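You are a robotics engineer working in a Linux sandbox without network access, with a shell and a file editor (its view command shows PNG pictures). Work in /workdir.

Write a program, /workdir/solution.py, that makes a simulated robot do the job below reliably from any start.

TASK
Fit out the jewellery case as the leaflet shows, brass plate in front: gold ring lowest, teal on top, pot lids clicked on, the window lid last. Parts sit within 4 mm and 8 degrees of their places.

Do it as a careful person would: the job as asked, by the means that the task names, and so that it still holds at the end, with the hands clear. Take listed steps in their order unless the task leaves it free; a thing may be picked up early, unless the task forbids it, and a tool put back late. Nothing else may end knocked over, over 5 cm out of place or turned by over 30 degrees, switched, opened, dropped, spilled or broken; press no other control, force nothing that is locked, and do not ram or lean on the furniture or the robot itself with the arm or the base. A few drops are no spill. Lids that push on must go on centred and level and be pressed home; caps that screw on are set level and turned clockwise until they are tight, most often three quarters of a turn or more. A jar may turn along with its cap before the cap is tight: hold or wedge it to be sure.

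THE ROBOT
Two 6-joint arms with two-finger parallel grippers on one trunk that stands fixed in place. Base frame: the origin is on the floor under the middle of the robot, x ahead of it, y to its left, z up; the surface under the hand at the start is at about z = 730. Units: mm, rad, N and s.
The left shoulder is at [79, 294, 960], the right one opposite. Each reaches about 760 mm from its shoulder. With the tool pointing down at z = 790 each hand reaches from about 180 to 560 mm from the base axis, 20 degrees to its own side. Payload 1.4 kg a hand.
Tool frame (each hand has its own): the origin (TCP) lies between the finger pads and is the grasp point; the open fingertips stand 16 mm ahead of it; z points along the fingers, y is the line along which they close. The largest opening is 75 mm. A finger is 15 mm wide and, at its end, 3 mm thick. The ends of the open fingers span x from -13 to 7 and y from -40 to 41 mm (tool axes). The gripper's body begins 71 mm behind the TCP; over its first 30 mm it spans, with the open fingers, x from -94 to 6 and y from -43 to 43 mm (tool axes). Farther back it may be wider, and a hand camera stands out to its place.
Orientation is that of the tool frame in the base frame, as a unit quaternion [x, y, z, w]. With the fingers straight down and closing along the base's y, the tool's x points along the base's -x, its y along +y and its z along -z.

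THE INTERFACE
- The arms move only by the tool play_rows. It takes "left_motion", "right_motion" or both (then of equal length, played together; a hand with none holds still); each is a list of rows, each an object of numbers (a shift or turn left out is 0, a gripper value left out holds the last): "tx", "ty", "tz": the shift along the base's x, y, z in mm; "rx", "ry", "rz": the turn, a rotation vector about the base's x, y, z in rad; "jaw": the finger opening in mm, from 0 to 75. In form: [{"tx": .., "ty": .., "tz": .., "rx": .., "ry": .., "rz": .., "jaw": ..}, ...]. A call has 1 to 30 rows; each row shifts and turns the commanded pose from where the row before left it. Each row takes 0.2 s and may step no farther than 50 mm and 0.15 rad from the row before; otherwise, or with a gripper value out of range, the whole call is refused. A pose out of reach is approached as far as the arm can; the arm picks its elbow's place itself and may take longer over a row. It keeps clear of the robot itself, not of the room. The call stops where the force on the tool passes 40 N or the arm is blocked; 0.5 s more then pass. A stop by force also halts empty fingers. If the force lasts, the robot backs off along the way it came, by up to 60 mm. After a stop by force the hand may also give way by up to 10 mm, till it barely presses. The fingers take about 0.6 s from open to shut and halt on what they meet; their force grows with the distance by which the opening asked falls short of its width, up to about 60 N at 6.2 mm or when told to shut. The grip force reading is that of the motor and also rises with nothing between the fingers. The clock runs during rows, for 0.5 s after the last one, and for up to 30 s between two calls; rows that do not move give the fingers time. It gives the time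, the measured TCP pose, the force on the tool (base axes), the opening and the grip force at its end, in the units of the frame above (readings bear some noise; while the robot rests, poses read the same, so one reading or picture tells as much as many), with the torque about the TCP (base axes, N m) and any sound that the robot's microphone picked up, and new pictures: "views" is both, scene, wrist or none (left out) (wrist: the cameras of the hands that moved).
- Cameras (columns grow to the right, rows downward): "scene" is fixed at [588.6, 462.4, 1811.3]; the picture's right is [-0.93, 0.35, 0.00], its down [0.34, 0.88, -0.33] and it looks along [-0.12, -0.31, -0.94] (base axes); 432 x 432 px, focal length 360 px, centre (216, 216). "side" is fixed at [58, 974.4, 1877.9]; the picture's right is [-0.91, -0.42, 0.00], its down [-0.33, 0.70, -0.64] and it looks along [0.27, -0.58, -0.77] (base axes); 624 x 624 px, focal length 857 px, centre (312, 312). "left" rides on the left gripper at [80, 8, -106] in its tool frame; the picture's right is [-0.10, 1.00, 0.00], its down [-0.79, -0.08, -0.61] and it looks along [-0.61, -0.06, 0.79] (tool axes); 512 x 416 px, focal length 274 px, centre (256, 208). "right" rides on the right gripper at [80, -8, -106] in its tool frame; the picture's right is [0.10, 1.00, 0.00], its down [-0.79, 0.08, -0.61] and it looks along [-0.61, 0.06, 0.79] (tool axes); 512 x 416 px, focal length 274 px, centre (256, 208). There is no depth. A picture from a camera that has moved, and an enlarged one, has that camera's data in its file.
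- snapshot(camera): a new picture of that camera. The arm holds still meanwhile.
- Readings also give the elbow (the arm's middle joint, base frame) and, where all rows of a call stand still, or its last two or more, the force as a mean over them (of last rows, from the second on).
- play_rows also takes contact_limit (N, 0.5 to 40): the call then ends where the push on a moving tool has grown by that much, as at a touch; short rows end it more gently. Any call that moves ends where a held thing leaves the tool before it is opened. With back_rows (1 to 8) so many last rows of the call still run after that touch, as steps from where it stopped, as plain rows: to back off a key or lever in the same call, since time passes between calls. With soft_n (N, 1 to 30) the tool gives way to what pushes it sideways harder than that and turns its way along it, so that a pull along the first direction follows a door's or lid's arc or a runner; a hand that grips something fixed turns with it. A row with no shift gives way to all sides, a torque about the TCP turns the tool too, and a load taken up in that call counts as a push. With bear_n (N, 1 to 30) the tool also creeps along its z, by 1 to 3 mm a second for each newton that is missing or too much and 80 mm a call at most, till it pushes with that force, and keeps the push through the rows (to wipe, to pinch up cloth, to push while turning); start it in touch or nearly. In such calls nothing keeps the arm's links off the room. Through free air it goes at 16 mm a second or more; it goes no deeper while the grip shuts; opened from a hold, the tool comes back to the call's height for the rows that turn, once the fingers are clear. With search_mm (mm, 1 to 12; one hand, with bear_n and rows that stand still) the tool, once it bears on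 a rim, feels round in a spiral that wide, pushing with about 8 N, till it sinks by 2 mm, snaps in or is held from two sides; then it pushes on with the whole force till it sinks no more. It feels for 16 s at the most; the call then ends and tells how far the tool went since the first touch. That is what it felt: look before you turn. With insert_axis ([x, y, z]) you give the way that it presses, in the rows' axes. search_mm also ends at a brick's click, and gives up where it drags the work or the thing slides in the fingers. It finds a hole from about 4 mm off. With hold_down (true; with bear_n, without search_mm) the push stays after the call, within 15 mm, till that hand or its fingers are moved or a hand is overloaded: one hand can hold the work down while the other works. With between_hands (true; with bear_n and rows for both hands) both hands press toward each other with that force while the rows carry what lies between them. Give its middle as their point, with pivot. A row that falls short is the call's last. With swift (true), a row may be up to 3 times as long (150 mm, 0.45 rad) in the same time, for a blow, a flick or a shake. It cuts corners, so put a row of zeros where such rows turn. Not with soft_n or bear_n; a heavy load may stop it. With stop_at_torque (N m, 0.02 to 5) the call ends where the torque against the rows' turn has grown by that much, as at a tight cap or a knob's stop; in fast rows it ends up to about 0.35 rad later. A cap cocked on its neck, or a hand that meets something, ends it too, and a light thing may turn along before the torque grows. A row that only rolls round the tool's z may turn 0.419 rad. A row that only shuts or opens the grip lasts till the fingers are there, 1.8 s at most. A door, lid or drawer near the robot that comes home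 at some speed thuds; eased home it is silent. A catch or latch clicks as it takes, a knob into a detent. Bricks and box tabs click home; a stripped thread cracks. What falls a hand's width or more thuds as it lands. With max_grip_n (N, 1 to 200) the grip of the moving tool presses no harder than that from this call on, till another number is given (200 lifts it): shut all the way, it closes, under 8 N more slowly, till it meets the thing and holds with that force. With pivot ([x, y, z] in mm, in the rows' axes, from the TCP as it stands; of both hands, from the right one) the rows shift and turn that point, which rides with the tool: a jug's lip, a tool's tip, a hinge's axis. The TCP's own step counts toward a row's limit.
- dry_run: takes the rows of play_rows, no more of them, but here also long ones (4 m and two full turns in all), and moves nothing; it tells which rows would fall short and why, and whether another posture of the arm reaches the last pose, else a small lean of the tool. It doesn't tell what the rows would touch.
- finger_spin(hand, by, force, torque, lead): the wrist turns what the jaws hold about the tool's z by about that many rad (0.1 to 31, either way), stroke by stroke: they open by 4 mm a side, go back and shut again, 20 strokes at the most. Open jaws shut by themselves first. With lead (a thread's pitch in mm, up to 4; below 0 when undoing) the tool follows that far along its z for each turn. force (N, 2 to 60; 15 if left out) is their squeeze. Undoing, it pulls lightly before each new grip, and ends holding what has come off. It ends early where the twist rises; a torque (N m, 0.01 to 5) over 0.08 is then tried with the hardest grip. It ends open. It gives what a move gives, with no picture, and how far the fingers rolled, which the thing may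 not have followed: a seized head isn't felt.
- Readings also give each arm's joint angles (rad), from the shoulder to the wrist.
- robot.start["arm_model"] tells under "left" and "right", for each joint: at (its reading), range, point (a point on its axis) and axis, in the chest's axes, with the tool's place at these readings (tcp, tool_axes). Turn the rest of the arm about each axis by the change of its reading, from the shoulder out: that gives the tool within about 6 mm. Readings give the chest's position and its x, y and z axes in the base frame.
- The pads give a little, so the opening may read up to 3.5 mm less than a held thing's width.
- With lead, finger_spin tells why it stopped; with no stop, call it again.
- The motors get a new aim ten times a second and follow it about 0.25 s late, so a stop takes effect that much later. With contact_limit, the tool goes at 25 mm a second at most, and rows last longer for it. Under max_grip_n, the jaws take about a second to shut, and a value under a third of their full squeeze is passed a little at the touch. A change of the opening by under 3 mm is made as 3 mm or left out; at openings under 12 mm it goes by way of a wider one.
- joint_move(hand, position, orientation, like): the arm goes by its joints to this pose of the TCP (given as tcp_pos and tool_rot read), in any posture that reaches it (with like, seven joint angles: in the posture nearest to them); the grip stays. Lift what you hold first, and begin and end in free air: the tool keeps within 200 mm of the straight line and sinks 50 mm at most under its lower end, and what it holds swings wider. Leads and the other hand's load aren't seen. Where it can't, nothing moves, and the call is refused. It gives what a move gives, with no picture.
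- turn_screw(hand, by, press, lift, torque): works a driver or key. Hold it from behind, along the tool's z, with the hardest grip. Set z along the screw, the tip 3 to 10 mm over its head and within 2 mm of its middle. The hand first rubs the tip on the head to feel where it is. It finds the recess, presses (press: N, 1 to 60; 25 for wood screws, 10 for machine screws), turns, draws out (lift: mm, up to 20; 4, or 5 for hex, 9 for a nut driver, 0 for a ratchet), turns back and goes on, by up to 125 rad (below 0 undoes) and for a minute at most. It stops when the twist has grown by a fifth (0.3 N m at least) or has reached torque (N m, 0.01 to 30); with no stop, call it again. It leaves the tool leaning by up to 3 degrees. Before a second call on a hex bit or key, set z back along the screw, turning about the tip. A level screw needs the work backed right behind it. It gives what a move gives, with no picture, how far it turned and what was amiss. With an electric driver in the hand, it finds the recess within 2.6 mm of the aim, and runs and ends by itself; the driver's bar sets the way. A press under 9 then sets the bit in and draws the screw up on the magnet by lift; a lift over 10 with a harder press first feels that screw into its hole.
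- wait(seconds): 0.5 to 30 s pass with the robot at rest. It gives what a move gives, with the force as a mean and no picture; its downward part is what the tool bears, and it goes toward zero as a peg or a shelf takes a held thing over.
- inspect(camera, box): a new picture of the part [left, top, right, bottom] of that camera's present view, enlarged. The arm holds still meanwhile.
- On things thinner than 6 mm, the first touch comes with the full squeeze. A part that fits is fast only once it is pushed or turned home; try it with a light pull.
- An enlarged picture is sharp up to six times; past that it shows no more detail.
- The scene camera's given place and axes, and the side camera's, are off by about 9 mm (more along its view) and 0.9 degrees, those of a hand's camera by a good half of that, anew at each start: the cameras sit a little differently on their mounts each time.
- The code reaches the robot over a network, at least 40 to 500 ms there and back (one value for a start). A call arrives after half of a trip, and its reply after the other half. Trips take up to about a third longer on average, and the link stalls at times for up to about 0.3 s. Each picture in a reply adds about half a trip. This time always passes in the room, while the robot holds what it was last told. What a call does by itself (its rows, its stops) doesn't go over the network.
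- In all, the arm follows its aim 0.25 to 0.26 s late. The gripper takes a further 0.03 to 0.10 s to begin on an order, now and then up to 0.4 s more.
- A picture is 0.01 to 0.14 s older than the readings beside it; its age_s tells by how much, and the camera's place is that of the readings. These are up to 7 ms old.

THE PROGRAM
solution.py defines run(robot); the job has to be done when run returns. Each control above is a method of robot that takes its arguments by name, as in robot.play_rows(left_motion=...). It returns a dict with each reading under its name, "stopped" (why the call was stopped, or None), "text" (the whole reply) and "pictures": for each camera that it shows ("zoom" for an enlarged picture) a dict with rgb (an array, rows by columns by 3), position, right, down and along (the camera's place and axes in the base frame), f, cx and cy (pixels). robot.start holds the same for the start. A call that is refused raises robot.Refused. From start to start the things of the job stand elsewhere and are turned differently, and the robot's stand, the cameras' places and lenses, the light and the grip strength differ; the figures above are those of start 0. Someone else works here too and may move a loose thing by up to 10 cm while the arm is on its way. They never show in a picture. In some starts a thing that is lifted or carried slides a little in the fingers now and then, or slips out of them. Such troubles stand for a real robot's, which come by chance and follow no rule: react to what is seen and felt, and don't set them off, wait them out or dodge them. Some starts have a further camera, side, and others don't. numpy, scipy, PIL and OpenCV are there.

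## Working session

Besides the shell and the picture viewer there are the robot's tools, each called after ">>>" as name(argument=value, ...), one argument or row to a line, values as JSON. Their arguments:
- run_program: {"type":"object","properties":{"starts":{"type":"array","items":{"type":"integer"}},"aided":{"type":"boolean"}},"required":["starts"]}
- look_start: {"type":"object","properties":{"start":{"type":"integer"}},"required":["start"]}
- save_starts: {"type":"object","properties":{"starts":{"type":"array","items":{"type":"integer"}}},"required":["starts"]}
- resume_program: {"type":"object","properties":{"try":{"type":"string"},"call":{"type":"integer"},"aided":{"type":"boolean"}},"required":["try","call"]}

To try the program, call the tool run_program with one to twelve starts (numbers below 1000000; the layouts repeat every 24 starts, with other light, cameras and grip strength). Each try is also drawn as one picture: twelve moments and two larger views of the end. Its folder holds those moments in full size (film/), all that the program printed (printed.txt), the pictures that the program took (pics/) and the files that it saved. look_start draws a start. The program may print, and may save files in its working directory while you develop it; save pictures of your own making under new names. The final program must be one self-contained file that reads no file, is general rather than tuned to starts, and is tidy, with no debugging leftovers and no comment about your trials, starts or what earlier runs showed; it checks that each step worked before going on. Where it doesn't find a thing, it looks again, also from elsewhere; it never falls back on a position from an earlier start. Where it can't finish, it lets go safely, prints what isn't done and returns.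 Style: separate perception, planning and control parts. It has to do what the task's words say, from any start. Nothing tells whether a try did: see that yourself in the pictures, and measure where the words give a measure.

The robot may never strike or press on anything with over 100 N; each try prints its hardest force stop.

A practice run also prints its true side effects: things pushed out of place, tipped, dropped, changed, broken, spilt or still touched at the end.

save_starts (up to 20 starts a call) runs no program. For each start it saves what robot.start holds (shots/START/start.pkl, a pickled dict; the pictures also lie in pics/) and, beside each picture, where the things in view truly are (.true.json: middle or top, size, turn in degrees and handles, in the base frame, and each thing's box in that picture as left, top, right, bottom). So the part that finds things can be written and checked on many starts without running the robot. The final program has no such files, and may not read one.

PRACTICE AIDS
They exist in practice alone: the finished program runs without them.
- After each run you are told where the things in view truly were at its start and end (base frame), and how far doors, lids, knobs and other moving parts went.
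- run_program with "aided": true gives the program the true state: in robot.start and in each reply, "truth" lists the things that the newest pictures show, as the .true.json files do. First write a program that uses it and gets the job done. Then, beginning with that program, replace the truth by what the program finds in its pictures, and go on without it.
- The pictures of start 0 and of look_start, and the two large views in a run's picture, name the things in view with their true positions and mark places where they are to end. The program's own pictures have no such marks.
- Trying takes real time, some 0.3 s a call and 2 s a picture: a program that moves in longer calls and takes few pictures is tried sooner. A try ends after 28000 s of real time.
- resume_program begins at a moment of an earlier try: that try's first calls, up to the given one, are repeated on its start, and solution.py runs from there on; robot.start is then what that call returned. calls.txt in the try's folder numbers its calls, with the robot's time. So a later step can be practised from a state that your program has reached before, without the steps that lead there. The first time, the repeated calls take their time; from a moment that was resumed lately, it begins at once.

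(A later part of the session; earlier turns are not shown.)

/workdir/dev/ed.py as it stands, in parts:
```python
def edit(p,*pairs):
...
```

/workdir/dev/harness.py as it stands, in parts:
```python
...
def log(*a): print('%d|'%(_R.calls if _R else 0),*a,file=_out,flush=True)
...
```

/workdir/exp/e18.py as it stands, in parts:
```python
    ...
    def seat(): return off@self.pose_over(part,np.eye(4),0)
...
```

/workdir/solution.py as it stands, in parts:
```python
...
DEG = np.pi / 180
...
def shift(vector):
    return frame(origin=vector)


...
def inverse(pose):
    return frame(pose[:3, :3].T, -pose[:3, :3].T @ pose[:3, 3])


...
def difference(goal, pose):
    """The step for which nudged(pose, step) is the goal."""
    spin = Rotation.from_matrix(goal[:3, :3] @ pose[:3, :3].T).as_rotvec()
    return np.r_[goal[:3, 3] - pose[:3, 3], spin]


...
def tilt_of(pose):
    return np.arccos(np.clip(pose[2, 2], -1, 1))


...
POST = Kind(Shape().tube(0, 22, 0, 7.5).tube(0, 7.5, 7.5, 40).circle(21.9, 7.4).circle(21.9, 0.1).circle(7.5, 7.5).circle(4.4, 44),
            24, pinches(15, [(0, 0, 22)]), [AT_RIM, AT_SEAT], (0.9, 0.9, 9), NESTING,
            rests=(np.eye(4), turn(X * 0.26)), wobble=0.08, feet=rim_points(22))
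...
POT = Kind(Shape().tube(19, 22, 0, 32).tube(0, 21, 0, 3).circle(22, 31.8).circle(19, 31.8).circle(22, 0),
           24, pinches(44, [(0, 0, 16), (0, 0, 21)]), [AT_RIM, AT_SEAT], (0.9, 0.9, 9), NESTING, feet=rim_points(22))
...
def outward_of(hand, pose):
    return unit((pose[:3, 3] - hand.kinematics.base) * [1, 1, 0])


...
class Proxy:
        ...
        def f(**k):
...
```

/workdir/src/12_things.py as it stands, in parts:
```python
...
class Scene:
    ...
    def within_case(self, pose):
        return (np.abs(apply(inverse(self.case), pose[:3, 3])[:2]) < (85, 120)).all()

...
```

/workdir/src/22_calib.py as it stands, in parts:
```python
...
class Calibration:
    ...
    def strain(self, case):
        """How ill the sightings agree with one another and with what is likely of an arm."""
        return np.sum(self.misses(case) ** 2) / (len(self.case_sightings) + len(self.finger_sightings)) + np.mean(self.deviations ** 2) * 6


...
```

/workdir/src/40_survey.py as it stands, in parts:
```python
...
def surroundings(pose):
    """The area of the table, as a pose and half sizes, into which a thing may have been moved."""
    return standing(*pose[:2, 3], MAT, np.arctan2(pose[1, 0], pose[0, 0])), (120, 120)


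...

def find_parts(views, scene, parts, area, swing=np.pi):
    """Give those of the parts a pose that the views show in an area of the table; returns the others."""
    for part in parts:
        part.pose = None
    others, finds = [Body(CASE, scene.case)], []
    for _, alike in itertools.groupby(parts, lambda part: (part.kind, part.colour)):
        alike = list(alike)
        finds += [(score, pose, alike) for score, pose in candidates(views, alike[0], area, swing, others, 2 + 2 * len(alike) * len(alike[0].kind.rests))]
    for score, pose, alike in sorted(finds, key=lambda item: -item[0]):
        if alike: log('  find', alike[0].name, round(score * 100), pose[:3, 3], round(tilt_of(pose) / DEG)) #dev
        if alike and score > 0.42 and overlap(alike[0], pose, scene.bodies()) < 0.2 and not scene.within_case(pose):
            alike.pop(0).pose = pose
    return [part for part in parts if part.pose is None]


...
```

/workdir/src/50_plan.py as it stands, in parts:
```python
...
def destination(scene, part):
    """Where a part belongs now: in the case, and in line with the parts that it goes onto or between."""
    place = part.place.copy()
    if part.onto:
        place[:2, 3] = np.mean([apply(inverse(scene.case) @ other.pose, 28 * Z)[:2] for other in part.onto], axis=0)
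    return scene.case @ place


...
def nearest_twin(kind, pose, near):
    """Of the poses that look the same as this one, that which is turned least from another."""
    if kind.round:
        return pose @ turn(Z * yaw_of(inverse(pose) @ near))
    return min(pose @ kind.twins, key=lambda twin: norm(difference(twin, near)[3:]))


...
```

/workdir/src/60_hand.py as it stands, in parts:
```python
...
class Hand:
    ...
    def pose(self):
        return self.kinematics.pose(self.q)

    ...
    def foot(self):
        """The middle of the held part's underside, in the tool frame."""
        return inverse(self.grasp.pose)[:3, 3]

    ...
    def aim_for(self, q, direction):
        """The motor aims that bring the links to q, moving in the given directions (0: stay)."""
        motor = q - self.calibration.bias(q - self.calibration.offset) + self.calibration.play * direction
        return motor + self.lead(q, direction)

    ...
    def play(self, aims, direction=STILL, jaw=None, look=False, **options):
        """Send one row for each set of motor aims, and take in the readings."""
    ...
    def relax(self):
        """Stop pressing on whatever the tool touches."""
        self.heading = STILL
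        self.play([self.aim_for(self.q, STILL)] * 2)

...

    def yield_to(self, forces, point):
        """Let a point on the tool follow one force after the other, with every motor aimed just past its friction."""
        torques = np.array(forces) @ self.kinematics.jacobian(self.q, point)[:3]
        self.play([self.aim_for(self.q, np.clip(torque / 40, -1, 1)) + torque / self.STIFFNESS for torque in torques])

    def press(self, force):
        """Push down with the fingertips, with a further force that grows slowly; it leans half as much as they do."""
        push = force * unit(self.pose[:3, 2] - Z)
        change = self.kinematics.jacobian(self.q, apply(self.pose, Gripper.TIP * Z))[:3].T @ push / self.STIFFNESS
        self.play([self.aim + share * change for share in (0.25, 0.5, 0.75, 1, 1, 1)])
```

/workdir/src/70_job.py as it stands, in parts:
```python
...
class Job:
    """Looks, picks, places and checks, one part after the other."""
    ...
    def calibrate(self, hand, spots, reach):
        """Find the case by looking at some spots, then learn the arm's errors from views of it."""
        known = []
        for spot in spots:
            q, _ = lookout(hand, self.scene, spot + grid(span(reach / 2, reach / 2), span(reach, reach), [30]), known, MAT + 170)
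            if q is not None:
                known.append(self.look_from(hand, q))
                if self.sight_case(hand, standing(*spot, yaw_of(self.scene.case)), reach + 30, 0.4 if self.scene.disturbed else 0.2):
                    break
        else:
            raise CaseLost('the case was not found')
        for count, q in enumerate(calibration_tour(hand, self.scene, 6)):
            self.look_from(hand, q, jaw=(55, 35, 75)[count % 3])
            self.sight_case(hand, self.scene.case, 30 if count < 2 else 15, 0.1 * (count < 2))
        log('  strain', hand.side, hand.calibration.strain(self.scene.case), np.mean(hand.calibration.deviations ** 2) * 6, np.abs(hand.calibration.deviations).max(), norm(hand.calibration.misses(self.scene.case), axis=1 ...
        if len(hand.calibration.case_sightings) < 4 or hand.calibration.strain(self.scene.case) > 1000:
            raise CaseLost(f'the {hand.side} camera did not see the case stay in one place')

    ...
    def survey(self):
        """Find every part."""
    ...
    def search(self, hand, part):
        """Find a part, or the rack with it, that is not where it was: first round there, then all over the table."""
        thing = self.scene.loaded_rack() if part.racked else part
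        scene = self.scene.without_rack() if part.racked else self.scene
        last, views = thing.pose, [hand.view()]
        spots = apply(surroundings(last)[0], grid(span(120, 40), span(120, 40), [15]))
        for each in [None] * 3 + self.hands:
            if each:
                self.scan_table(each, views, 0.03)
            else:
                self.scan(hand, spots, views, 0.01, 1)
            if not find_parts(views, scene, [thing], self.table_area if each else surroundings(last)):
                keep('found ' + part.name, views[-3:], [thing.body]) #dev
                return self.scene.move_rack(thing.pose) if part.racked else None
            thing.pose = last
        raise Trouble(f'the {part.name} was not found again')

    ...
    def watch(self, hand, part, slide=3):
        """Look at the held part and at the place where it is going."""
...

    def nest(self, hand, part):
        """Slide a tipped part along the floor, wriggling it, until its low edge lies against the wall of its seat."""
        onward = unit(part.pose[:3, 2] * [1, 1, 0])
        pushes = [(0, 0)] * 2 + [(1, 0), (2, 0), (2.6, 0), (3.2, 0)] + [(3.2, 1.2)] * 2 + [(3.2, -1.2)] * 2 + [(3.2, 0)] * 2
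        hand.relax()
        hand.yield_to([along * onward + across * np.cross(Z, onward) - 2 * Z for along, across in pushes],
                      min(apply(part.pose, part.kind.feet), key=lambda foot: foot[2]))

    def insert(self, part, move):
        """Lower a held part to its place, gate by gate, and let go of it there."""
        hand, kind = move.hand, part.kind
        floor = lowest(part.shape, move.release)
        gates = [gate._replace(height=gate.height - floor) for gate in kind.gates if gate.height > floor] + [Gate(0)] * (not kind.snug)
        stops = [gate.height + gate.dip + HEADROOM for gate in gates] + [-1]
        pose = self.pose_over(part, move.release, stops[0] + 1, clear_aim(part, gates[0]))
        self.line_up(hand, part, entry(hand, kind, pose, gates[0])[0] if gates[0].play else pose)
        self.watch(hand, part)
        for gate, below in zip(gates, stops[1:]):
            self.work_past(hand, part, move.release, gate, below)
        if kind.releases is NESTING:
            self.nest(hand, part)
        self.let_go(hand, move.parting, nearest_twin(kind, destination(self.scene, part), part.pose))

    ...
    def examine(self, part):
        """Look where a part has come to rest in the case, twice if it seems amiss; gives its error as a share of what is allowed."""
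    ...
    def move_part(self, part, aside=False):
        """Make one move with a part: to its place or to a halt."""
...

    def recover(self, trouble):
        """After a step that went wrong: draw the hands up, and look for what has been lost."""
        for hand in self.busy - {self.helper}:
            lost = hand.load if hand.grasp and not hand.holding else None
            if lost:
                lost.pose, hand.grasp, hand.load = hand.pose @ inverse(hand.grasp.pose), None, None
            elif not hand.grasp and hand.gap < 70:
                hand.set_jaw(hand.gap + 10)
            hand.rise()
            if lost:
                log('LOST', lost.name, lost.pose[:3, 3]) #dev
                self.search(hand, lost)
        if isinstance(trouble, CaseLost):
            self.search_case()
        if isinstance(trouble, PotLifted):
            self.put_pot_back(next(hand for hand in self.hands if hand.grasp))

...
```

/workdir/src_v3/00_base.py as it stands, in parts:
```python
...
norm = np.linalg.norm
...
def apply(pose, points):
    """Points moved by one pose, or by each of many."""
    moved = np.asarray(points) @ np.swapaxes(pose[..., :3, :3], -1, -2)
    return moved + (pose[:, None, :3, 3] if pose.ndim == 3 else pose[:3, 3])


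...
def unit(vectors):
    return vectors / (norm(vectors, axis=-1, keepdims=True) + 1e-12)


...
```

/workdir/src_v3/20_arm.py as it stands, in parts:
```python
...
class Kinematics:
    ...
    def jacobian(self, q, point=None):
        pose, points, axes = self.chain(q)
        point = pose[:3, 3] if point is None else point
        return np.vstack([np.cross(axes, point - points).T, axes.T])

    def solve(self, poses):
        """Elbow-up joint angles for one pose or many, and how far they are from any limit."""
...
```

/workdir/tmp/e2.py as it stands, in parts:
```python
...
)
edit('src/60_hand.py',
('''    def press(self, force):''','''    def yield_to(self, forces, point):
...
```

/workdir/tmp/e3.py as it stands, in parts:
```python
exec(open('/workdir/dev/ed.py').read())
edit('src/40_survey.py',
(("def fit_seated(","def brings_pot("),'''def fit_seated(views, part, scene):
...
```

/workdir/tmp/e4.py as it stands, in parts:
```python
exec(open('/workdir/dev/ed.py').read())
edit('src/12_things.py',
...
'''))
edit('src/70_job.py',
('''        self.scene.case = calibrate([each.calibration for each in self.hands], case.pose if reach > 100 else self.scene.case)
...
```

```bash
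cd /workdir; grep -n "class Friction" -A45 src/2*.py | cut -d- -f3- ; sed -n 385,462p runs/036_start116/out.txt | cut -c1-200; echo ......; sed -n 300,470p runs/036_start109/out.txt | grep -v "sink\|trim" | cut -c1-220
```

```text
src/22_calib.py:76:class Friction:
    """How far each motor's aim must lead it for the joint to move; learnt from every free move."""

    # Per joint: lead in the direction of travel, steady sag, and the growth of both with the load.
    MEAN = np.array([[5, 0, 0, 0], [25, -4, 2, -1], [17, 0, 0, 0], [21, -2, 0, 0], [16, 0, 0, 0], [15, 0, 0, 0]]) / 1e3
    SPREAD = np.array([[2, 1.5, 0.1, 0.1], [5, 6, 1.2, 1.2], [4, 5, 0.1, 0.1], [4, 3, 5, 5], [4, 2, 0.1, 0.1], [3, 2, 0.1, 0.1]]) / 1e3
    NOISE = np.array([2, 4, 5, 4, 2, 2.5]) / 1e3
    USUAL_LOAD = np.array([0, 10, 5.3, 0.3, 0, 0])

    def __init__(self, kinematics):
        self.kinematics = kinematics
        self.terms = self.MEAN.copy()
        self.spread = np.array([np.diag(row ** 2) for row in self.SPREAD])

    def _features(self, q, direction):
        load = self.kinematics.weight_torques(q) - self.USUAL_LOAD
        return np.c_[direction, np.ones(6), direction * load, load]

    def lead(self, q, direction):
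        return np.sum(self.terms * self._features(q, direction), axis=1)

    def learn(self, q, direction, excess):
        """Take in by how much the leads of the moving joints were larger than expected."""
        for joint, features in enumerate(self._features(q, direction)):
            if direction[joint]:
                gain = self.spread[joint] @ features
                variance = features @ gain + self.NOISE[joint] ** 2
                surprise = np.clip(excess[joint], *(2 * np.sqrt(variance) * np.array([-1, 1])))
                self.terms[joint] += gain * surprise / variance
                self.spread[joint] += np.diag(self.SPREAD[joint] ** 2) / 300 - np.outer(gain, gain) / variance

390| NEST ring post left dir -176 offset along -1.9 across -0.7
390|    before along -5.7 across -1.1 low z -0.7 tilt 12.7 [-4.4  1.2  3.7]
392|    pushed along -1.5 across 0.2 low z -1.2 tilt 11.9 [-0.4  1.4  5.4]
393|    relaxed along -3.0 across -0.1 low z -0.7 tilt 12.2 [-3.7  0.6 -1.1]
395|   case 72 1066 [-0.7 -0.6 -0.1  0.7  1.5 -2.2]
395|   load 75 222 [-0.0 -0.0  0.2  1.2  5.2 -0.0] gap 13.7
395|    seen along -3.6 across -0.8 low z -0.6 tilt 11.9 [-3.7  0.6 -1.1]
401|   case 69 1284 [ 0.2 -0.1  1.0 -1.1 -5.2  2.4]
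401|  examine ring post left 60 141 [ 3.2 -0.8 -1.0 -1.3 -0.9  0.0] 0.73
404|   case 76 1191 [-0.0  2.7 -1.2  1.0  3.5 -0.5]
404|  examine ring post left 60 376 [ 3.1  0.2  2.8  0.5 -4.7 -0.0] 0.79
404| RESULT ring post [ 3.1  0.2  2.8] tilt 4.4 {'walnut jewellery case': {'centre': [500.0, 210.0, 764.0], 'yaw': -91.0, 'tilt': 0, 'foot_top_z': [736.0, 792.0]}, 'black ring post': {'centre': [541.0
404|  plan green pot L w44 o64 s10/4 h0 t12 c0.3
408|   case 80 744 [-0.2 -3.3  0.7 -6.1 -1.9  1.2]
409|    trim 1 [-0.6 -1.1  1.2 -2.1  0.4 -3.4]
410|    sink 7.3 [  1.8  -0.4   1.6  -1.0 -12.6  -0.2] 1.9
411|    sink 2.1 [-0.0  0.2 -0.8  1.8 -5.9  5.0] 2.5
412|    sink -0.1 [-0.2  0.6  0.1  1.9 -5.4  5.8] 2.2
413|   gap 42.1 of 44 31.5
415|    TEXT stopped in row 7 (left hand): the held thing left the tool; the commanded pose is now the measured one ['stopped in row 7 (left hand): the held thing left the tool; the commanded pose is 
415|    restart left [ 460.1  134.8  835.4]
416| TROUBLE the left arm stopped: stopped in row 7 (left hand): the held thing left the tool; the commanded pose is now the measured one
418| LOST green pot [ 460.0  123.5  793.5]
419|   scan left 34
420|   find green pot 79 [ 460.2  124.0  740.3] 1
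420|   scan left 22
421|   find green pot 79 [ 460.2  124.0  740.3] 1
421|   find green pot 2 [ 503.3  124.4  732.8] 0
421|   scan left 14
422|   find green pot 70 [ 460.2  124.0  740.3] 1
422|   find green pot 5 [ 503.9  119.4  739.3] 0
422|   scan left 18
423|   scan left 10
424|   scan left 7
425|   scan left 5
426|   scan left 4
427|   find green pot 76 [ 458.8  123.4  742.0] 1
427|   find green pot 31 [401.4 -91.8 727.3] 0
427|   find green pot 30 [ 403.8 -108.1  736.8] 0
427|   scan right 28
429|   scan right 21
430|   scan right 10
432|   scan right 5
433|   scan right 4
434|   find green pot 76 [ 458.8  123.4  742.0] 1
434|   find green pot 32 [ 396.3 -105.4  734.0] 0
434| Traceback (most recent call last):
  File "solution.py", line 2630, in experiment
    job.move_part(part)
    ~~~~~~~~~~~~~^^^^^^
  File "solution.py", line 2410, in move_part
    self.pick(part, move)
    ~~~~~~~~~^^^^^^^^^^^^
  File "solution.py", line 2221, in pick
    hand.rise()
    ~~~~~~~~~^^
  File "solution.py", line 1807, in rise
    self.go(straight(self.pose, hover_over(shift(Z * 10) @ self.pose, self.cargo)), speed=12, free=False)
    ~~~~~~~^^^^^^^^^^^^^^^^^^^^^^^^^^^^^^^^^^^^^^^^^^^^^^^^^^^^^^^^^^^^^^^^^^^^^^^^^^^^^^^^^^^^^^^^^^^^^^
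  File "solution.py", line 1782, in go
    self.follow([self.kinematics.nearest(pose) for pose in poses], **options)
    ~~~~~~~~~~~^^^^^^^^^^^^^^^^^^^^^^^^^^^^^^^^^^^^^^^^^^^^^^^^^^^^^^^^^^^^^^
  File "solution.py", line 1775, in follow
    self.play(aims + aims[-1:], direction * (run > 0.006), **options)
    ~~~~~~~~~^^^^^^^^^^^^^^^^^^^^^^^^^^^^^^^^^^^^^^^^^^^^^^^^^^^^^^^^
  File "solution.py", line 1750, in play
    raise Trouble(f'the {self.side} arm stopped: {reply["stopped"]}')
<run_path>.Trouble: the left arm stopped: stopped in row 7 (left hand): the held thing left the tool; the commanded pose is now the measured one

During handling of the above exception, another exception occurred:

Traceback (most recent call last):
  File "solution.py", line 2590, in run
    if 'experiment' in globals(): experiment(job)
                                  ~~~~~~~~~~^^^^^
  File "solution.py", line 2635, in experiment
    except Trouble as t: log('TROUBLE',t);job.recover(t)
                                          ~~~~~~~~~~~^^^
......
316|   case 70 1134 [ 0.8 -0.3  1.5  5.0 -4.0 -3.2]
316|  examine green pot left 68 258 [-0.8  0.3  0.1 -0.1  1.3  0.0] 0.16
316| RESULT green pot [-0.8  0.3  0.1] tilt 1.0 {'walnut jewellery case': {'centre': [593.0, 123.0, 764.0], 'yaw': -88.0, 'tilt': 0, 'foot_top_z': [736.0, 792.0]}, 'green earring pot': {'centre': [556.0, 46.0, 758.0], 'y
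316|  plan red pot L w44 o64 s25/17 h0 t12 c0.6
320|   case 69 847 [-1.0  0.5 -0.8 -4.3  2.2  2.7]
325|   gap 46.4 of 44 26.7
329|   case 62 1792 [-0.2 -0.7 -0.9  0.5  2.2 -4.2]
329|   load 73 369 [-4.9 -2.4 -2.7  6.8  3.2 -5.1] gap 46.0
329|  replan red pot L w44 o64 s20/16 h0 t12 c0.3
331|   case 62 1791 [ 0.9 -0.4  1.7 -1.9 -2.6  1.9]
331|   load 73 371 [-0.0 -0.1  0.1  2.7 -0.6 -2.0] gap 46.0
331|   line up [  0.5  -0.7 -14.5   0.2  -2.5   0.4]
334|   case 63 1706 [-0.2  0.3 -1.2 -0.3  1.0  0.2]
334|   load 72 375 [ 0.1  0.0 -0.0 -0.1  0.7  0.1] gap 46.0
334|   line up [-0.1 -0.2 -2.5  0.3 -0.5  0.0]
345|   case 63 1432 [ 0.2  0.4 -0.5  2.9 -3.5  2.2]
345|   load 70 327 [-0.6  0.2  0.6 -4.4 -5.2  3.3] gap 46.0
345|   GATE red pot 50 try 0 to 6.2: 13.3 17.9 [ 1.5 -0.5 13.3 18.6 21.8 -6.0]
345|   line up [ -1.8   0.5  41.6 -18.6 -21.8   6.0]
350|   case 61 1673 [ 0.2 -0.7  1.4 -2.2  1.2 -3.8]
350|   load 72 373 [ 0.5 -0.1 -0.5  3.1  4.6 -2.3] gap 46.0
350|   line up [ 1.8 -0.7 -0.9 -0.1  1.8 -0.3]
364|   case 63 1269 [-0.9 -0.3 -2.2  0.1  2.2  3.1]
364|   load 73 315 [-0.7  0.1  0.8 -2.2 -6.3  1.6] gap 46.0
364|   GATE red pot 50 try 1 to 6.2: 13.3 17.1 [  2.9   0.0  13.3  -2.7 -56.0   9.3]
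364|   line up [-3.1  0.2 41.6  2.7 56.0 -9.3]
370|   case 55 1603 [ 0.7 -0.3  1.7  1.9 -4.7 -0.2]
370|   load 71 376 [ 0.8 -0.1 -0.8  3.1  6.9 -2.3] gap 46.0
370|   line up [  1.8  -0.5  -0.7   6.2 -15.4   1.6]
383|   case 61 1462 [-0.5  0.5 -1.1  0.5  2.1  0.4]
383|   load 70 337 [-0.0  0.2 -0.0 -3.7 -2.0  2.8] gap 46.0
383|   GATE red pot 50 try 2 to 6.2: 13.9 18.7 [ 2.9 -0.5 13.9 16.7 31.4 -7.3]
383|   line up [ -3.2   0.5  41.0 -16.7 -31.4   7.3]
388|   case 62 1701 [ 0.4  0.0  1.8 -1.8  0.5 -3.0]
388|   load 74 371 [-0.0 -0.1  0.1  2.6  1.1 -1.9] gap 46.0
388|   line up [ 0.3 -0.0 -0.4  0.8  4.8 -0.9]
398|   case 63 1329 [-0.7 -0.2 -2.4  1.9 -0.4 -0.3]
398|   load 73 312 [-0.6  0.1  0.6 -4.6 -4.9  3.4] gap 46.0
398|   GATE red pot 50 try 3 to 6.2: 14.1 18.3 [  0.7   1.0  14.1 -16.3 -40.5   8.6]
398|   line up [-1.3 -1.0 40.8 16.3 40.5 -8.6]
404|   case 62 1598 [ 0.0  0.0  0.8 -3.1  3.5 -0.9]
404|   load 73 371 [ 0.6 -0.1 -0.6  4.4  5.4 -3.2] gap 46.0
404|   line up [ 2.6  0.5 -1.4 -2.1 -9.2  1.8]
418|   case 61 1431 [ 0.3  0.9 -1.0  2.3 -2.1  4.1]
418|   load 69 331 [-0.5  0.1  0.5 -3.0 -4.7  2.2] gap 46.0
418|   GATE red pot 50 try 4 to 6.2: 12.4 16.8 [ 2.8 -1.7 12.4 33.7 26.0 -8.9]
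418|   line up [ -3.2   1.8  42.5 -33.7 -26.0   8.9]
424|   case 60 1668 [ 0.9 -0.1  2.4  0.5 -2.8 -1.2]
424|   load 72 373 [ 0.5 -0.1 -0.5  2.8  4.3 -2.1] gap 46.0
424|   line up [ 1.6 -0.7 -0.3  9.9 -8.7 -0.0]
436|   case 63 1298 [-0.7 -0.4 -2.0  0.4  1.5  2.1]
436|   load 72 311 [-0.6  0.1  0.6 -4.8 -4.5  3.5] gap 46.0
436|   GATE red pot 50 try 5 to 6.2: 13.0 16.8 [  2.8   0.6  13.0  -2.4 -55.0   8.9]
436|   line up [-3.3 -0.6 41.8  2.4 55.0 -8.9]
441|   case 62 1700 [-0.4  0.4  0.8 -1.4  2.7 -3.0]
441|   load 74 374 [ 0.6 -0.1 -0.6  3.4  5.0 -2.5] gap 46.0
441|   line up [ 0.4  0.4 -2.3  1.2 -6.2  0.8]
454|   case 61 1437 [-0.3 -0.5 -1.1  0.6 -1.8  0.5]
454|   load 71 332 [-0.2  0.2  0.1 -3.6 -2.3  2.6] gap 46.0
454|   GATE red pot 50 try 6 to 6.2: 13.2 17.9 [ 2.2  0.2 13.2 22.8 32.1 -8.2]
454| TROUBLE the red pot does not go in
457|   load 85 135 [ 0.5 -0.2 -0.5  2.1 13.3 -1.6] gap 46.0
468|   case 72 776 [-1.8  1.3  0.1  0.2  3.6 -6.7]
468|  examine white pot left 51 192 [-4.0 -3.7  0.4  0.1  0.7 -0.0] 1.34
471|   case 66 1239 [ 2.5 -1.1  1.8 -5.1 -2.9  5.0]
471|  examine white pot left 28 410 [ 2.1  8.2 -2.3 -2.2  1.1 -0.0] 2.29
471| RESULT white pot [ 2.1  8.2 -2.3] tilt 2.8 {'walnut jewellery case': {'centre': [593.0, 123.0, 764.0], 'yaw': -88.0, 'tilt': 0, 'foot_top_z': [736.0, 792.0]}, 'white earring pot': {'centre': [391.0, 569.0, 752.0], '
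471|  plan ring post L w15 o35 s38/33 h0 t12 c1.9
475|   case 70 667 [-0.7 -0.0  0.1  3.1  6.7  1.1]
479|   gap 13.7 of 15 28.9
481| CAP
481| END sim 993 real 1501 cpu 122
```

```bash
cd /workdir; grep -l "left the tool\|has left the fingers" runs/*/out.txt runs/*/printed.txt 2>/dev/null | sort -u; grep -h "TROUBLE" runs/03[0-6]*/out.txt | sed 's/^[0-9]*| //' | cut -c1-90 | sort | uniq -c | sort -rn | head -30; ls runs | wc -l; grep -h "  gap " runs/*/out.txt | wc -l
```

```text
runs/036_start116/out.txt
     24 TROUBLE no arm can take the ring roll to its place
     14 TROUBLE the ring roll does not go in
     12 TROUBLE the case is not where it was
      5 TROUBLE the red pot does not go in
      3 TROUBLE the right arm stopped: stopped in row 6 (right hand): the arm was blocked (hand on
      2 TROUBLE the white pot lid is not under the hand
      2 TROUBLE the ring roll is not under the hand
      1 TROUBLE the white pot lid does not go in
      1 TROUBLE the white pot is not under the hand
      1 TROUBLE the white pot does not go in
      1 TROUBLE the right arm stopped: stopped in row 6 (right hand): the arm was blocked; the com
      1 TROUBLE the red pot lid does not go in
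      1 TROUBLE the long divider does not go in
      1 TROUBLE the left arm stopped: stopped in row 7 (left hand): the held thing left the tool; 
      1 TROUBLE the left arm stopped: stopped in row 3 (left hand): the force on the tool passed i
      1 TROUBLE the left arm fell short
      1 TROUBLE the green pot lid does not go in
      1 TROUBLE the fingers did not get down beside the green pot lid
      1 TROUBLE the fingers did not close on the pillow
      1     except Trouble as t: log('TROUBLE',t);job.recover(t)
89
469
```

```bash
cd /workdir; cat > tmp/e1.py <<'EOF'
exec(open('/workdir/dev/ed.py').read())
edit('src/60_hand.py',
(('''    def yield_to(self, forces, point):''','''    def press(self, force):'''),
'''    def yield_to(self, forces, point):
        """Let a point on the tool follow one force after the other along a floor, with the motors aimed past their friction."""
        rows = self.kinematics.jacobian(self.q, point)[:3]
        headings = np.linalg.solve(rows[:, :3], unit(np.array(forces) * [1, 1, 0.01]).T).T
        directions = np.pad(np.clip(headings * 2000, -1, 1), ((0, 0), (0, 3)))
        self.play([self.aim_for(self.q, direction) + force @ rows / self.STIFFNESS for force, direction in zip(forces, directions)])

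    def press(self, force):'''))
edit('src/70_job.py',
("hand.calibration.strain(self.scene.case) > 1000","hand.calibration.strain(self.scene.case) > 25"),
(('''    def nest(self, hand, part):''','''    def insert(self, part, move):'''),
'''    def nest(self, hand, part):
        """Slide a tipped part along the floor, wriggling it, until its low edge lies against the wall of its seat."""
        onward = unit(part.pose[:3, 2] * [1, 1, 0])
        hand.relax()
        for force in (3.2, 4.2, 5.2):
            pushes = [(0, 0)] * 2 + [(0.3, 0), (0.6, 0), (0.8, 0), (1, 0)] + [(1, 0.4)] * 2 + [(1, -0.4)] * 2 + [(1, 0)] * 2
            hand.yield_to([force * (along * onward + across * np.cross(Z, onward)) - 2 * Z for along, across in pushes],
                          min(apply(part.pose, part.kind.feet), key=lambda foot: foot[2]))
            log('  pushed', force, hand.force) #dev
            hand.relax()
            self.watch(hand, part)
            log('  NESTED along %.1f across %.1f' % ((part.pose - destination(self.scene, part))[:3, 3] @ onward, (part.pose - destination(self.scene, part))[:3, 3] @ np.cross(Z, onward))) #dev
            if (part.pose - destination(self.scene, part))[:3, 3] @ onward > 0:
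                return

    def insert(self, part, move):'''),
('''                log('LOST', lost.name, lost.pose[:3, 3]) #dev
                self.search(hand, lost)
''','''                log('LOST', lost.name, lost.pose[:3, 3]) #dev
                self.find_lost(hand, lost)
'''),
('''    def recover(self, trouble):''','''    def find_lost(self, hand, part):
        """Find a part that has left the fingers, which may have dropped right into its place."""
        place = nearest_twin(part.kind, destination(self.scene, part), part.pose)
        if norm((part.pose - place)[:2, 3]) < 20:
            part.pose, part.inside = place, True
            if np.isfinite(self.examine(part)):
                return
        self.search(hand, part)
        part.inside = self.scene.within_case(part.pose)

    def recover(self, trouble):'''),
("self.table_area if each else surroundings(last)):","self.table_area if each else surroundings(last), anywhere=True):"),
)
edit('src/40_survey.py',
('''def find_parts(views, scene, parts, area, swing=np.pi):
    """Give those of the parts a pose that the views show in an area of the table; returns the others."""''',
'''def find_parts(views, scene, parts, area, swing=np.pi, anywhere=False):
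    """Give those of the parts a pose that the views show in an area of the table (or even in the case); returns the others."""'''),
("< 0.2 and not scene.within_case(pose):","< 0.2 and (anywhere or not scene.within_case(pose)):"))
EOF
python3 tmp/e1.py; cat dev/ed.py; grep -n "def yield_to" -A9 src/60_hand.py; grep -n "def nest" -A20 src/70_job.py | cut -c1-150; grep -n "^def unit" -A3 src/00_base.py
```

```text
def edit(p,*pairs):
    p='/workdir/'+p;s=open(p).read()
    for a,b in pairs:
        if isinstance(a,tuple):
            i=s.index(a[0]);j=s.index(a[1],i) if a[1] else len(s);s=s[:i]+b+s[j:]
        else:
            assert a in s,(p,a);s=s.replace(a,b)
    open(p,'w').write(s)
299:    def yield_to(self, forces, point):
300-        """Let a point on the tool follow one force after the other along a floor, with the motors aimed past their friction."""
301-        rows = self.kinematics.jacobian(self.q, point)[:3]
302-        headings = np.linalg.solve(rows[:, :3], unit(np.array(forces) * [1, 1, 0.01]).T).T
303-        directions = np.pad(np.clip(headings * 2000, -1, 1), ((0, 0), (0, 3)))
304-        self.play([self.aim_for(self.q, direction) + force @ rows / self.STIFFNESS for force, direction in zip(forces, directions)])
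305-
306-    def press(self, force):    def press(self, force):
307-        """Push down with the fingertips, with a further force that grows slowly; it leans half as much as they do."""
308-        push = force * unit(self.pose[:3, 2] - Z)
405:    def nest(self, hand, part):
406-        """Slide a tipped part along the floor, wriggling it, until its low edge lies against the wall of its seat."""
407-        onward = unit(part.pose[:3, 2] * [1, 1, 0])
408-        hand.relax()
409-        for force in (3.2, 4.2, 5.2):
410-            pushes = [(0, 0)] * 2 + [(0.3, 0), (0.6, 0), (0.8, 0), (1, 0)] + [(1, 0.4)] * 2 + [(1, -0.4)] * 2 + [(1, 0)] * 2
411-            hand.yield_to([force * (along * onward + across * np.cross(Z, onward)) - 2 * Z for along, across in pushes],
412-                          min(apply(part.pose, part.kind.feet), key=lambda foot: foot[2]))
413-            log('  pushed', force, hand.force) #dev
414-            hand.relax()
415-            self.watch(hand, part)
416-            log('  NESTED along %.1f across %.1f' % ((part.pose - destination(self.scene, part))[:3, 3] @ onward, (part.pose - destination(self.sc
417-            if (part.pose - destination(self.scene, part))[:3, 3] @ onward > 0:
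418-                return
419-
420-    def insert(self, part, move):    def insert(self, part, move):
421-        """Lower a held part to its place, gate by gate, and let go of it there."""
422-        hand, kind = move.hand, part.kind
423-        floor = lowest(part.shape, move.release)
424-        gates = [gate._replace(height=gate.height - floor) for gate in kind.gates if gate.height > floor] + [Gate(0)] * (not kind.snug)
425-        stops = [gate.height + gate.dip + HEADROOM for gate in gates] + [-1]
81:def unit(vectors):
82-    return vectors / (norm(vectors, axis=-1, keepdims=True) + 1e-12)
83-
84-
```

```bash
cd /workdir; cat > tmp/e1.py <<'EOF'
exec(open('/workdir/dev/ed.py').read())
edit('src/60_hand.py',("    def press(self, force):    def press(self, force):","    def press(self, force):"))
edit('src/70_job.py',("    def insert(self, part, move):    def insert(self, part, move):","    def insert(self, part, move):"))
EOF
python3 tmp/e1.py
cat > exp/e19.py <<'EOF'
PARTCAP=1200;TIMECAP=1500
_rng=np.random.default_rng(int(time.time()*1e3)%100000);_off=[np.zeros(3)]
_dest=destination
def destination(scene,part): return shift(_off[0])@_dest(scene,part)
def _truth(part):
    T=_R.truth;T=T if isinstance(T,list) else sum([v if isinstance(v,list) else [v] for v in T.values()],[])
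    w=part.name.split()[0] if part.kind is POT else 'post'
    out={}
    for t in T:
        n=t.get('name','')
        if (w in n and ('pot' in n or 'post' in n)) or 'case' in n: out[n]={k:v for k,v in t.items() if k not in('box','name','size','handles')}
    return out
_nest=Job.nest
def nest(self,hand,part):
    on=unit(part.pose[:3,2]*[1,1,0]);ac=np.cross(Z,on);out=outward_of(hand,part.pose)
    off,_off[0]=_off[0],np.zeros(3)
    p=hand.pose@inverse(hand.grasp.pose);e=min(apply(p,22*np.c_[np.cos(np.arange(72)/11.46),np.sin(np.arange(72)/11.46),np.zeros(72)]),key=lambda f:f[2])
    s=_dest(self.scene,part)[:3,3];d=p[:3,3]-s
    log('NEST',part.name,hand.side,'dir %.0f'%(np.arctan2(np.cross(out,on)[2],out@on)/DEG),'before along %.1f across %.1f low z %.1f'%(d@on,d@ac,e[2]-s[2]))
    _nest(self,hand,part)
Job.nest=nest
def experiment(job):
    job.survey()
    sc=job.scene
    pots=[p for p in sc.parts if p.kind is POT]+[p for p in sc.parts if p.kind is POST]
    for part in pots*4:
        a=_rng.uniform(0,6.3);_off[0]=1.5*np.array([np.cos(a),np.sin(a),0])
        try:
            job.move_part(part)
            while not part.inside: job.move_part(part)
            _off[0]=np.zeros(3)
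            e=job.examine(part);d=difference(part.pose,nearest_twin(part.kind,sc.case@part.place,part.pose))
            log('RESULT',part.name,d[:3],'tilt %.1f'%(tilt_of(part.pose)/DEG),_truth(part))
        except Trouble as t: log('TROUBLE',t);job.recover(t)
EOF
cat > tmp/s19.py <<'EOF'
import glob,re,sys
for d in sorted(glob.glob('/workdir/runs/%s_*'%sys.argv[1])):
    print('==',d[14:]);cur=''
    for l in open(d+'/out.txt'):
        l=l.rstrip()
        if 'RESULT' in l:
            m=re.search(r"RESULT (.*?) (\[.*?\]) tilt (\S+) (.*)",l);T=eval(m[4]);c=[v for k,v in T.items() if 'case' in k];p=[v for k,v in T.items() if 'case' not in k]
            print(cur,'=>',[(v['centre'][2],v['tilt']) for v in p],[(v['centre'][:2],v['yaw']) for v in c]);cur=''
        elif 'NESTED' in l: cur+=' |'+l.split('along')[1].replace(' across','')
        elif 'NEST ' in l: cur=l.split('NEST ')[1].replace('before along','b').replace(' across','').replace('low z','z').replace('left','L').replace('right','R')
        elif re.search('TROUBLE|LOST|TEXT',l): print(l[:140])
EOF
python3 dev/mk.py exp/e19.py && python3 -c "import ast;ast.parse(open('solution.py').read())"
```

```text
(no output)
```

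>>> run_program(
  starts=[107,109,113,115,116,118],
  aided=true,
)

```text
start 107: the program ran to its end; ended at 1033 s after 585 calls; force stops 0; side effects: case post is still touched; picture: runs/037_start107/film.png
truly, at the start (base frame, mm): walnut jewellery case middle [436.0, 227.0, 764.0], turned -90.0 degrees; long divider middle [326.0, 507.0, 758.0], turned -90.0 degrees; short divider middle [286.0, 507.0, 758.0], turned -90.0 degrees; short divider middle [246.0, 507.0, 758.0], turned -90.0 degrees; pink ring roll middle [475.0, 6.0, 754.0], turned 13.0 degrees; pink ring roll middle [300.0, -202.0, 754.0], turned -121.0 degrees; pink ring roll middle [535.0, -86.0, 754.0], turned -82.0 degrees; blue watch pillow middle [574.0, -154.0, 752.0], turned -99.0 degrees; black ring post middle [282.0, 335.0, 758.0], turned 108.0 degrees; gold band ring middle [277.0, 187.0, 740.0], turned -90.0 degrees; silver band ring middle [277.0, 127.0, 740.0], turned -90.0 degrees; teal band ring middle [277.0, 247.0, 740.0], turned -90.0 degrees; white earring pot middle [399.0, -31.0, 752.0], turned -122.0 degrees; red earring pot middle [380.0, -144.0, 752.0], turned -67.0 degrees; green earring pot middle [382.0, 49.0, 752.0], turned 116.0 degrees; window lid middle [461.0, 507.0, 755.0], turned -90.0 degrees
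truly, at the end (base frame, mm): walnut jewellery case middle [435.0, 227.0, 764.0], turned -90.0 degrees; long divider middle [326.0, 507.0, 758.0], turned -90.0 degrees; short divider middle [286.0, 507.0, 758.0], turned -90.0 degrees; short divider middle [246.0, 507.0, 758.0], turned -90.0 degrees; pink ring roll middle [475.0, 6.0, 754.0], turned 13.0 degrees; pink ring roll middle [300.0, -202.0, 754.0], turned -121.0 degrees; pink ring roll middle [535.0, -86.0, 754.0], turned -82.0 degrees; blue watch pillow middle [575.0, -154.0, 752.0], turned -99.0 degrees; black ring post middle [474.0, 226.0, 784.0], turned 76.0 degrees; gold band ring middle [277.0, 187.0, 740.0], turned -90.0 degrees; silver band ring middle [277.0, 127.0, 740.0], turned -90.0 degrees; teal band ring middle [277.0, 247.0, 740.0], turned -90.0 degrees; white earring pot middle [397.0, 303.0, 758.0], turned -86.0 degrees; red earring pot middle [397.0, 226.0, 758.0], turned -6.0 degrees; green earring pot middle [397.0, 151.0, 758.0], turned 35.0 degrees; window lid middle [461.0, 507.0, 755.0], turned -90.0 degrees
dev stop

start 109: the program ran to its end; ended at 1094 s after 543 calls; force stops 0; side effects: case pot pearl is still touched; picture: runs/037_start109/film.png
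truly, at the start (base frame, mm): walnut jewellery case middle [593.0, 123.0, 764.0], turned -88.0 degrees; long divider middle [476.0, 400.0, 758.0], turned -88.0 degrees; short divider middle [436.0, 399.0, 758.0], turned -88.0 degrees; short divider middle [396.0, 398.0, 758.0], turned -88.0 degrees; pink ring roll middle [380.0, -253.0, 754.0], turned -87.0 degrees; pink ring roll middle [619.0, -357.0, 740.0], turned -90.0 degrees; pink ring roll middle [667.0, -61.0, 754.0], turned -53.0 degrees; blue watch pillow middle [631.0, -243.0, 754.0], turned -135.0 degrees; black ring post middle [365.0, 214.0, 757.0], turned 144.0 degrees; gold band ring middle [435.0, 79.0, 740.0], turned -88.0 degrees; silver band ring middle [446.0, 18.0, 740.0], turned -122.0 degrees; teal band ring middle [433.0, 139.0, 740.0], turned -88.0 degrees; white earring pot middle [556.0, -153.0, 752.0], turned -88.0 degrees; red earring pot middle [558.0, -238.0, 752.0], turned -88.0 degrees; green earring pot middle [572.0, -59.0, 752.0], turned 106.0 degrees; window lid middle [611.0, 404.0, 755.0], turned -88.0 degrees
truly, at the end (base frame, mm): walnut jewellery case middle [593.0, 123.0, 764.0], turned -88.0 degrees; long divider middle [476.0, 400.0, 758.0], turned -88.0 degrees; short divider middle [436.0, 399.0, 758.0], turned -88.0 degrees; short divider middle [396.0, 398.0, 758.0], turned -88.0 degrees; pink ring roll middle [380.0, -253.0, 754.0], turned -87.0 degrees; pink ring roll middle [619.0, -357.0, 740.0], turned -90.0 degrees; pink ring roll middle [667.0, -61.0, 754.0], turned -53.0 degrees; blue watch pillow middle [631.0, -243.0, 754.0], turned -135.0 degrees; black ring post middle [634.0, 125.0, 764.0], turned -136.0 degrees; gold band ring middle [435.0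, 79.0, 740.0], turned -88.0 degrees; silver band ring middle [446.0, 18.0, 740.0], turned -122.0 degrees; teal band ring middle [433.0, 139.0, 740.0], turned -88.0 degrees; white earring pot middle [551.0, 197.0, 814.0], turned 1.0 degrees; red earring pot middle [554.0, 122.0, 758.0], turned -43.0 degrees; green earring pot middle [556.0, 46.0, 758.0], turned 104.0 degrees; window lid middle [611.0, 404.0, 755.0], turned -88.0 degrees
dev stop

start 113: the program ran to its end; ended at 916 s after 600 calls; force stops 0; side effects: none; picture: runs/037_start113/film.png
truly, at the start (base frame, mm): walnut jewellery case middle [594.0, 88.0, 764.0], turned -92.0 degrees; long divider middle [493.0, 371.0, 758.0], turned -92.0 degrees; short divider middle [453.0, 372.0, 758.0], turned -92.0 degrees; short divider middle [413.0, 374.0, 758.0], turned -92.0 degrees; pink ring roll middle [376.0, -235.0, 754.0], turned 0.0 degrees; pink ring roll middle [623.0, -172.0, 754.0], turned -1.0 degrees; pink ring roll middle [658.0, -331.0, 754.0], turned -102.0 degrees; blue watch pillow middle [723.0, -175.0, 752.0], turned -96.0 degrees; black ring post middle [381.0, 194.0, 758.0], turned 155.0 degrees; gold band ring middle [434.0, 53.0, 740.0], turned -92.0 degrees; silver band ring middle [432.0, -7.0, 740.0], turned -92.0 degrees; teal band ring middle [435.0, 113.0, 740.0], turned -92.0 degrees; white earring pot middle [559.0, -178.0, 752.0], turned -54.0 degrees; red earring pot middle [539.0, -270.0, 752.0], turned -92.0 degrees; green earring pot middle [544.0, -100.0, 752.0], turned -92.0 degrees; window lid middle [628.0, 367.0, 755.0], turned -92.0 degrees
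truly, at the end (base frame, mm): walnut jewellery case middle [588.0, 84.0, 764.0], turned -91.0 degrees; long divider middle [493.0, 371.0, 758.0], turned -92.0 degrees; short divider middle [453.0, 372.0, 758.0], turned -92.0 degrees; short divider middle [413.0, 374.0, 758.0], turned -92.0 degrees; pink ring roll middle [376.0, -235.0, 754.0], turned 0.0 degrees; pink ring roll middle [623.0, -172.0, 754.0], turned -1.0 degrees; pink ring roll middle [658.0, -331.0, 754.0], turned -102.0 degrees; blue watch pillow middle [723.0, -175.0, 752.0], turned -95.0 degrees; black ring post middle [628.0, 83.0, 764.0], turned 119.0 degrees; gold band ring middle [434.0, 53.0, 740.0], turned -92.0 degrees; silver band ring middle [432.0, -7.0, 740.0], turned -92.0 degrees; teal band ring middle [435.0, 113.0, 740.0], turned -92.0 degrees; white earring pot middle [550.0, 160.0, 758.0], turned 28.0 degrees; red earring pot middle [549.0, 84.0, 758.0], turned -77.0 degrees; green earring pot middle [548.0, 8.0, 758.0], turned -170.0 degrees; window lid middle [628.0, 367.0, 755.0], turned -92.0 degrees
dev stop

start 115: the program ran to its end; ended at 965 s after 588 calls; force stops 0; side effects: case pot pearl is still touched; picture: runs/037_start115/film.png
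truly, at the start (base frame, mm): walnut jewellery case middle [604.0, 118.0, 764.0], turned -90.0 degrees; long divider middle [497.0, 399.0, 758.0], turned -90.0 degrees; short divider middle [457.0, 399.0, 758.0], turned -90.0 degrees; short divider middle [417.0, 399.0, 758.0], turned -90.0 degrees; pink ring roll middle [671.0, -116.0, 754.0], turned -68.0 degrees; pink ring roll middle [519.0, -323.0, 754.0], turned -68.0 degrees; pink ring roll middle [731.0, -192.0, 753.0], turned -41.0 degrees; blue watch pillow middle [629.0, -280.0, 754.0], turned -54.0 degrees; black ring post middle [393.0, 269.0, 758.0], turned -160.0 degrees; gold band ring middle [444.0, 79.0, 740.0], turned -90.0 degrees; silver band ring middle [444.0, 19.0, 740.0], turned -90.0 degrees; teal band ring middle [432.0, 136.0, 740.0], turned 93.0 degrees; white earring pot middle [542.0, -139.0, 752.0], turned 50.0 degrees; red earring pot middle [557.0, -242.0, 752.0], turned -90.0 degrees; green earring pot middle [541.0, -54.0, 752.0], turned -68.0 degrees; window lid middle [632.0, 398.0, 755.0], turned -90.0 degrees
truly, at the end (base frame, mm): walnut jewellery case middle [602.0, 118.0, 764.0], turned -90.0 degrees; long divider middle [497.0, 399.0, 758.0], turned -90.0 degrees; short divider middle [457.0, 399.0, 758.0], turned -90.0 degrees; short divider middle [417.0, 399.0, 758.0], turned -90.0 degrees; pink ring roll middle [671.0, -116.0, 754.0], turned -68.0 degrees; pink ring roll middle [519.0, -323.0, 754.0], turned -68.0 degrees; pink ring roll middle [731.0, -192.0, 753.0], turned -40.0 degrees; blue watch pillow middle [629.0, -280.0, 754.0], turned -54.0 degrees; black ring post middle [643.0, 117.0, 764.0], turned 145.0 degrees; gold band ring middle [444.0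, 79.0, 740.0], turned -90.0 degrees; silver band ring middle [444.0, 19.0, 740.0], turned -90.0 degrees; teal band ring middle [432.0, 136.0, 740.0], turned 93.0 degrees; white earring pot middle [566.0, 195.0, 764.0], turned 119.0 degrees; red earring pot middle [584.0, 125.0, 762.0], turned -76.0 degrees; green earring pot middle [562.0, 43.0, 758.0], turned -98.0 degrees; window lid middle [632.0, 398.0, 755.0], turned -90.0 degrees
dev stop

start 116: the program ran to its end; ended at 1026 s after 543 calls; force stops 0; side effects: case pot coral is still touched; picture: runs/037_start116/film.png
truly, at the start (base frame, mm): walnut jewellery case middle [544.0, 180.0, 764.0], turned -90.0 degrees; long divider middle [435.0, 460.0, 758.0], turned -90.0 degrees; short divider middle [395.0, 460.0, 758.0], turned -90.0 degrees; short divider middle [355.0, 460.0, 758.0], turned -90.0 degrees; pink ring roll middle [636.0, 11.0, 754.0], turned -65.0 degrees; pink ring roll middle [694.0, -156.0, 748.0], turned -16.0 degrees; pink ring roll middle [338.0, -43.0, 754.0], turned -135.0 degrees; blue watch pillow middle [497.0, -286.0, 752.0], turned 9.0 degrees; black ring post middle [328.0, 127.0, 758.0], turned 106.0 degrees; gold band ring middle [385.0, 140.0, 740.0], turned -90.0 degrees; silver band ring middle [385.0, 80.0, 740.0], turned -90.0 degrees; teal band ring middle [385.0, 200.0, 740.0], turned -90.0 degrees; white earring pot middle [517.0, -104.0, 752.0], turned 42.0 degrees; red earring pot middle [501.0, -195.0, 752.0], turned 90.0 degrees; green earring pot middle [500.0, -10.0, 752.0], turned -90.0 degrees; window lid middle [570.0, 460.0, 755.0], turned -90.0 degrees
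truly, at the end (base frame, mm): walnut jewellery case middle [544.0, 180.0, 764.0], turned -90.0 degrees; long divider middle [435.0, 460.0, 758.0], turned -90.0 degrees; short divider middle [395.0, 460.0, 758.0], turned -90.0 degrees; short divider middle [355.0, 460.0, 758.0], turned -90.0 degrees; pink ring roll middle [636.0, 11.0, 754.0], turned -65.0 degrees; pink ring roll middle [694.0, -156.0, 748.0], turned -16.0 degrees; pink ring roll middle [338.0, -43.0, 754.0], turned -135.0 degrees; blue watch pillow middle [497.0, -286.0, 752.0], turned 9.0 degrees; black ring post middle [584.0, 180.0, 764.0], turned -13.0 degrees; gold band ring middle [385.0, 140.0, 740.0], turned -90.0 degrees; silver band ring middle [385.0, 80.0, 740.0], turned -90.0 degrees; teal band ring middle [385.0, 200.0, 740.0], turned -90.0 degrees; white earring pot middle [505.0, 256.0, 758.0], turned 129.0 degrees; red earring pot middle [504.0, 181.0, 763.0], turned 68.0 degrees; green earring pot middle [505.0, 103.0, 758.0], turned -172.0 degrees; window lid middle [570.0, 460.0, 755.0], turned -90.0 degrees
dev stop

start 118: the program ran to its end; ended at 1010 s after 524 calls; force stops 0; side effects: none; picture: runs/037_start118/film.png
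truly, at the start (base frame, mm): walnut jewellery case middle [593.0, 125.0, 764.0], turned -89.0 degrees; long divider middle [480.0, 404.0, 758.0], turned -89.0 degrees; short divider middle [440.0, 403.0, 758.0], turned -89.0 degrees; short divider middle [400.0, 403.0, 758.0], turned -89.0 degrees; pink ring roll middle [651.0, -54.0, 754.0], turned -86.0 degrees; pink ring roll middle [410.0, -239.0, 754.0], turned 6.0 degrees; pink ring roll middle [709.0, -156.0, 754.0], turned 73.0 degrees; blue watch pillow middle [383.0, -62.0, 754.0], turned -119.0 degrees; black ring post middle [409.0, 266.0, 758.0], turned 106.0 degrees; gold band ring middle [434.0, 83.0, 740.0], turned -89.0 degrees; silver band ring middle [435.0, 23.0, 740.0], turned -89.0 degrees; teal band ring middle [434.0, 143.0, 740.0], turned -89.0 degrees; white earring pot middle [567.0, -156.0, 752.0], turned 62.0 degrees; red earring pot middle [547.0, -252.0, 752.0], turned -86.0 degrees; green earring pot middle [551.0, -66.0, 752.0], turned -89.0 degrees; window lid middle [615.0, 405.0, 755.0], turned -89.0 degrees
truly, at the end (base frame, mm): walnut jewellery case middle [591.0, 124.0, 764.0], turned -90.0 degrees; long divider middle [480.0, 403.0, 758.0], turned -89.0 degrees; short divider middle [440.0, 403.0, 758.0], turned -89.0 degrees; short divider middle [400.0, 403.0, 758.0], turned -89.0 degrees; pink ring roll middle [651.0, -55.0, 754.0], turned -86.0 degrees; pink ring roll middle [410.0, -239.0, 754.0], turned 6.0 degrees; pink ring roll middle [709.0, -156.0, 754.0], turned 73.0 degrees; blue watch pillow middle [383.0, -62.0, 754.0], turned -119.0 degrees; black ring post middle [631.0, 124.0, 764.0], turned 50.0 degrees; gold band ring middle [434.0, 83.0,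 740.0], turned -89.0 degrees; silver band ring middle [435.0, 23.0, 740.0], turned -89.0 degrees; teal band ring middle [434.0, 143.0, 740.0], turned -89.0 degrees; white earring pot middle [551.0, 199.0, 758.0], turned -87.0 degrees; red earring pot middle [552.0, 123.0, 758.0], turned -32.0 degrees; green earring pot middle [552.0, 47.0, 758.0], turned -42.0 degrees; window lid middle [615.0, 405.0, 755.0], turned -89.0 degrees
dev stop
```

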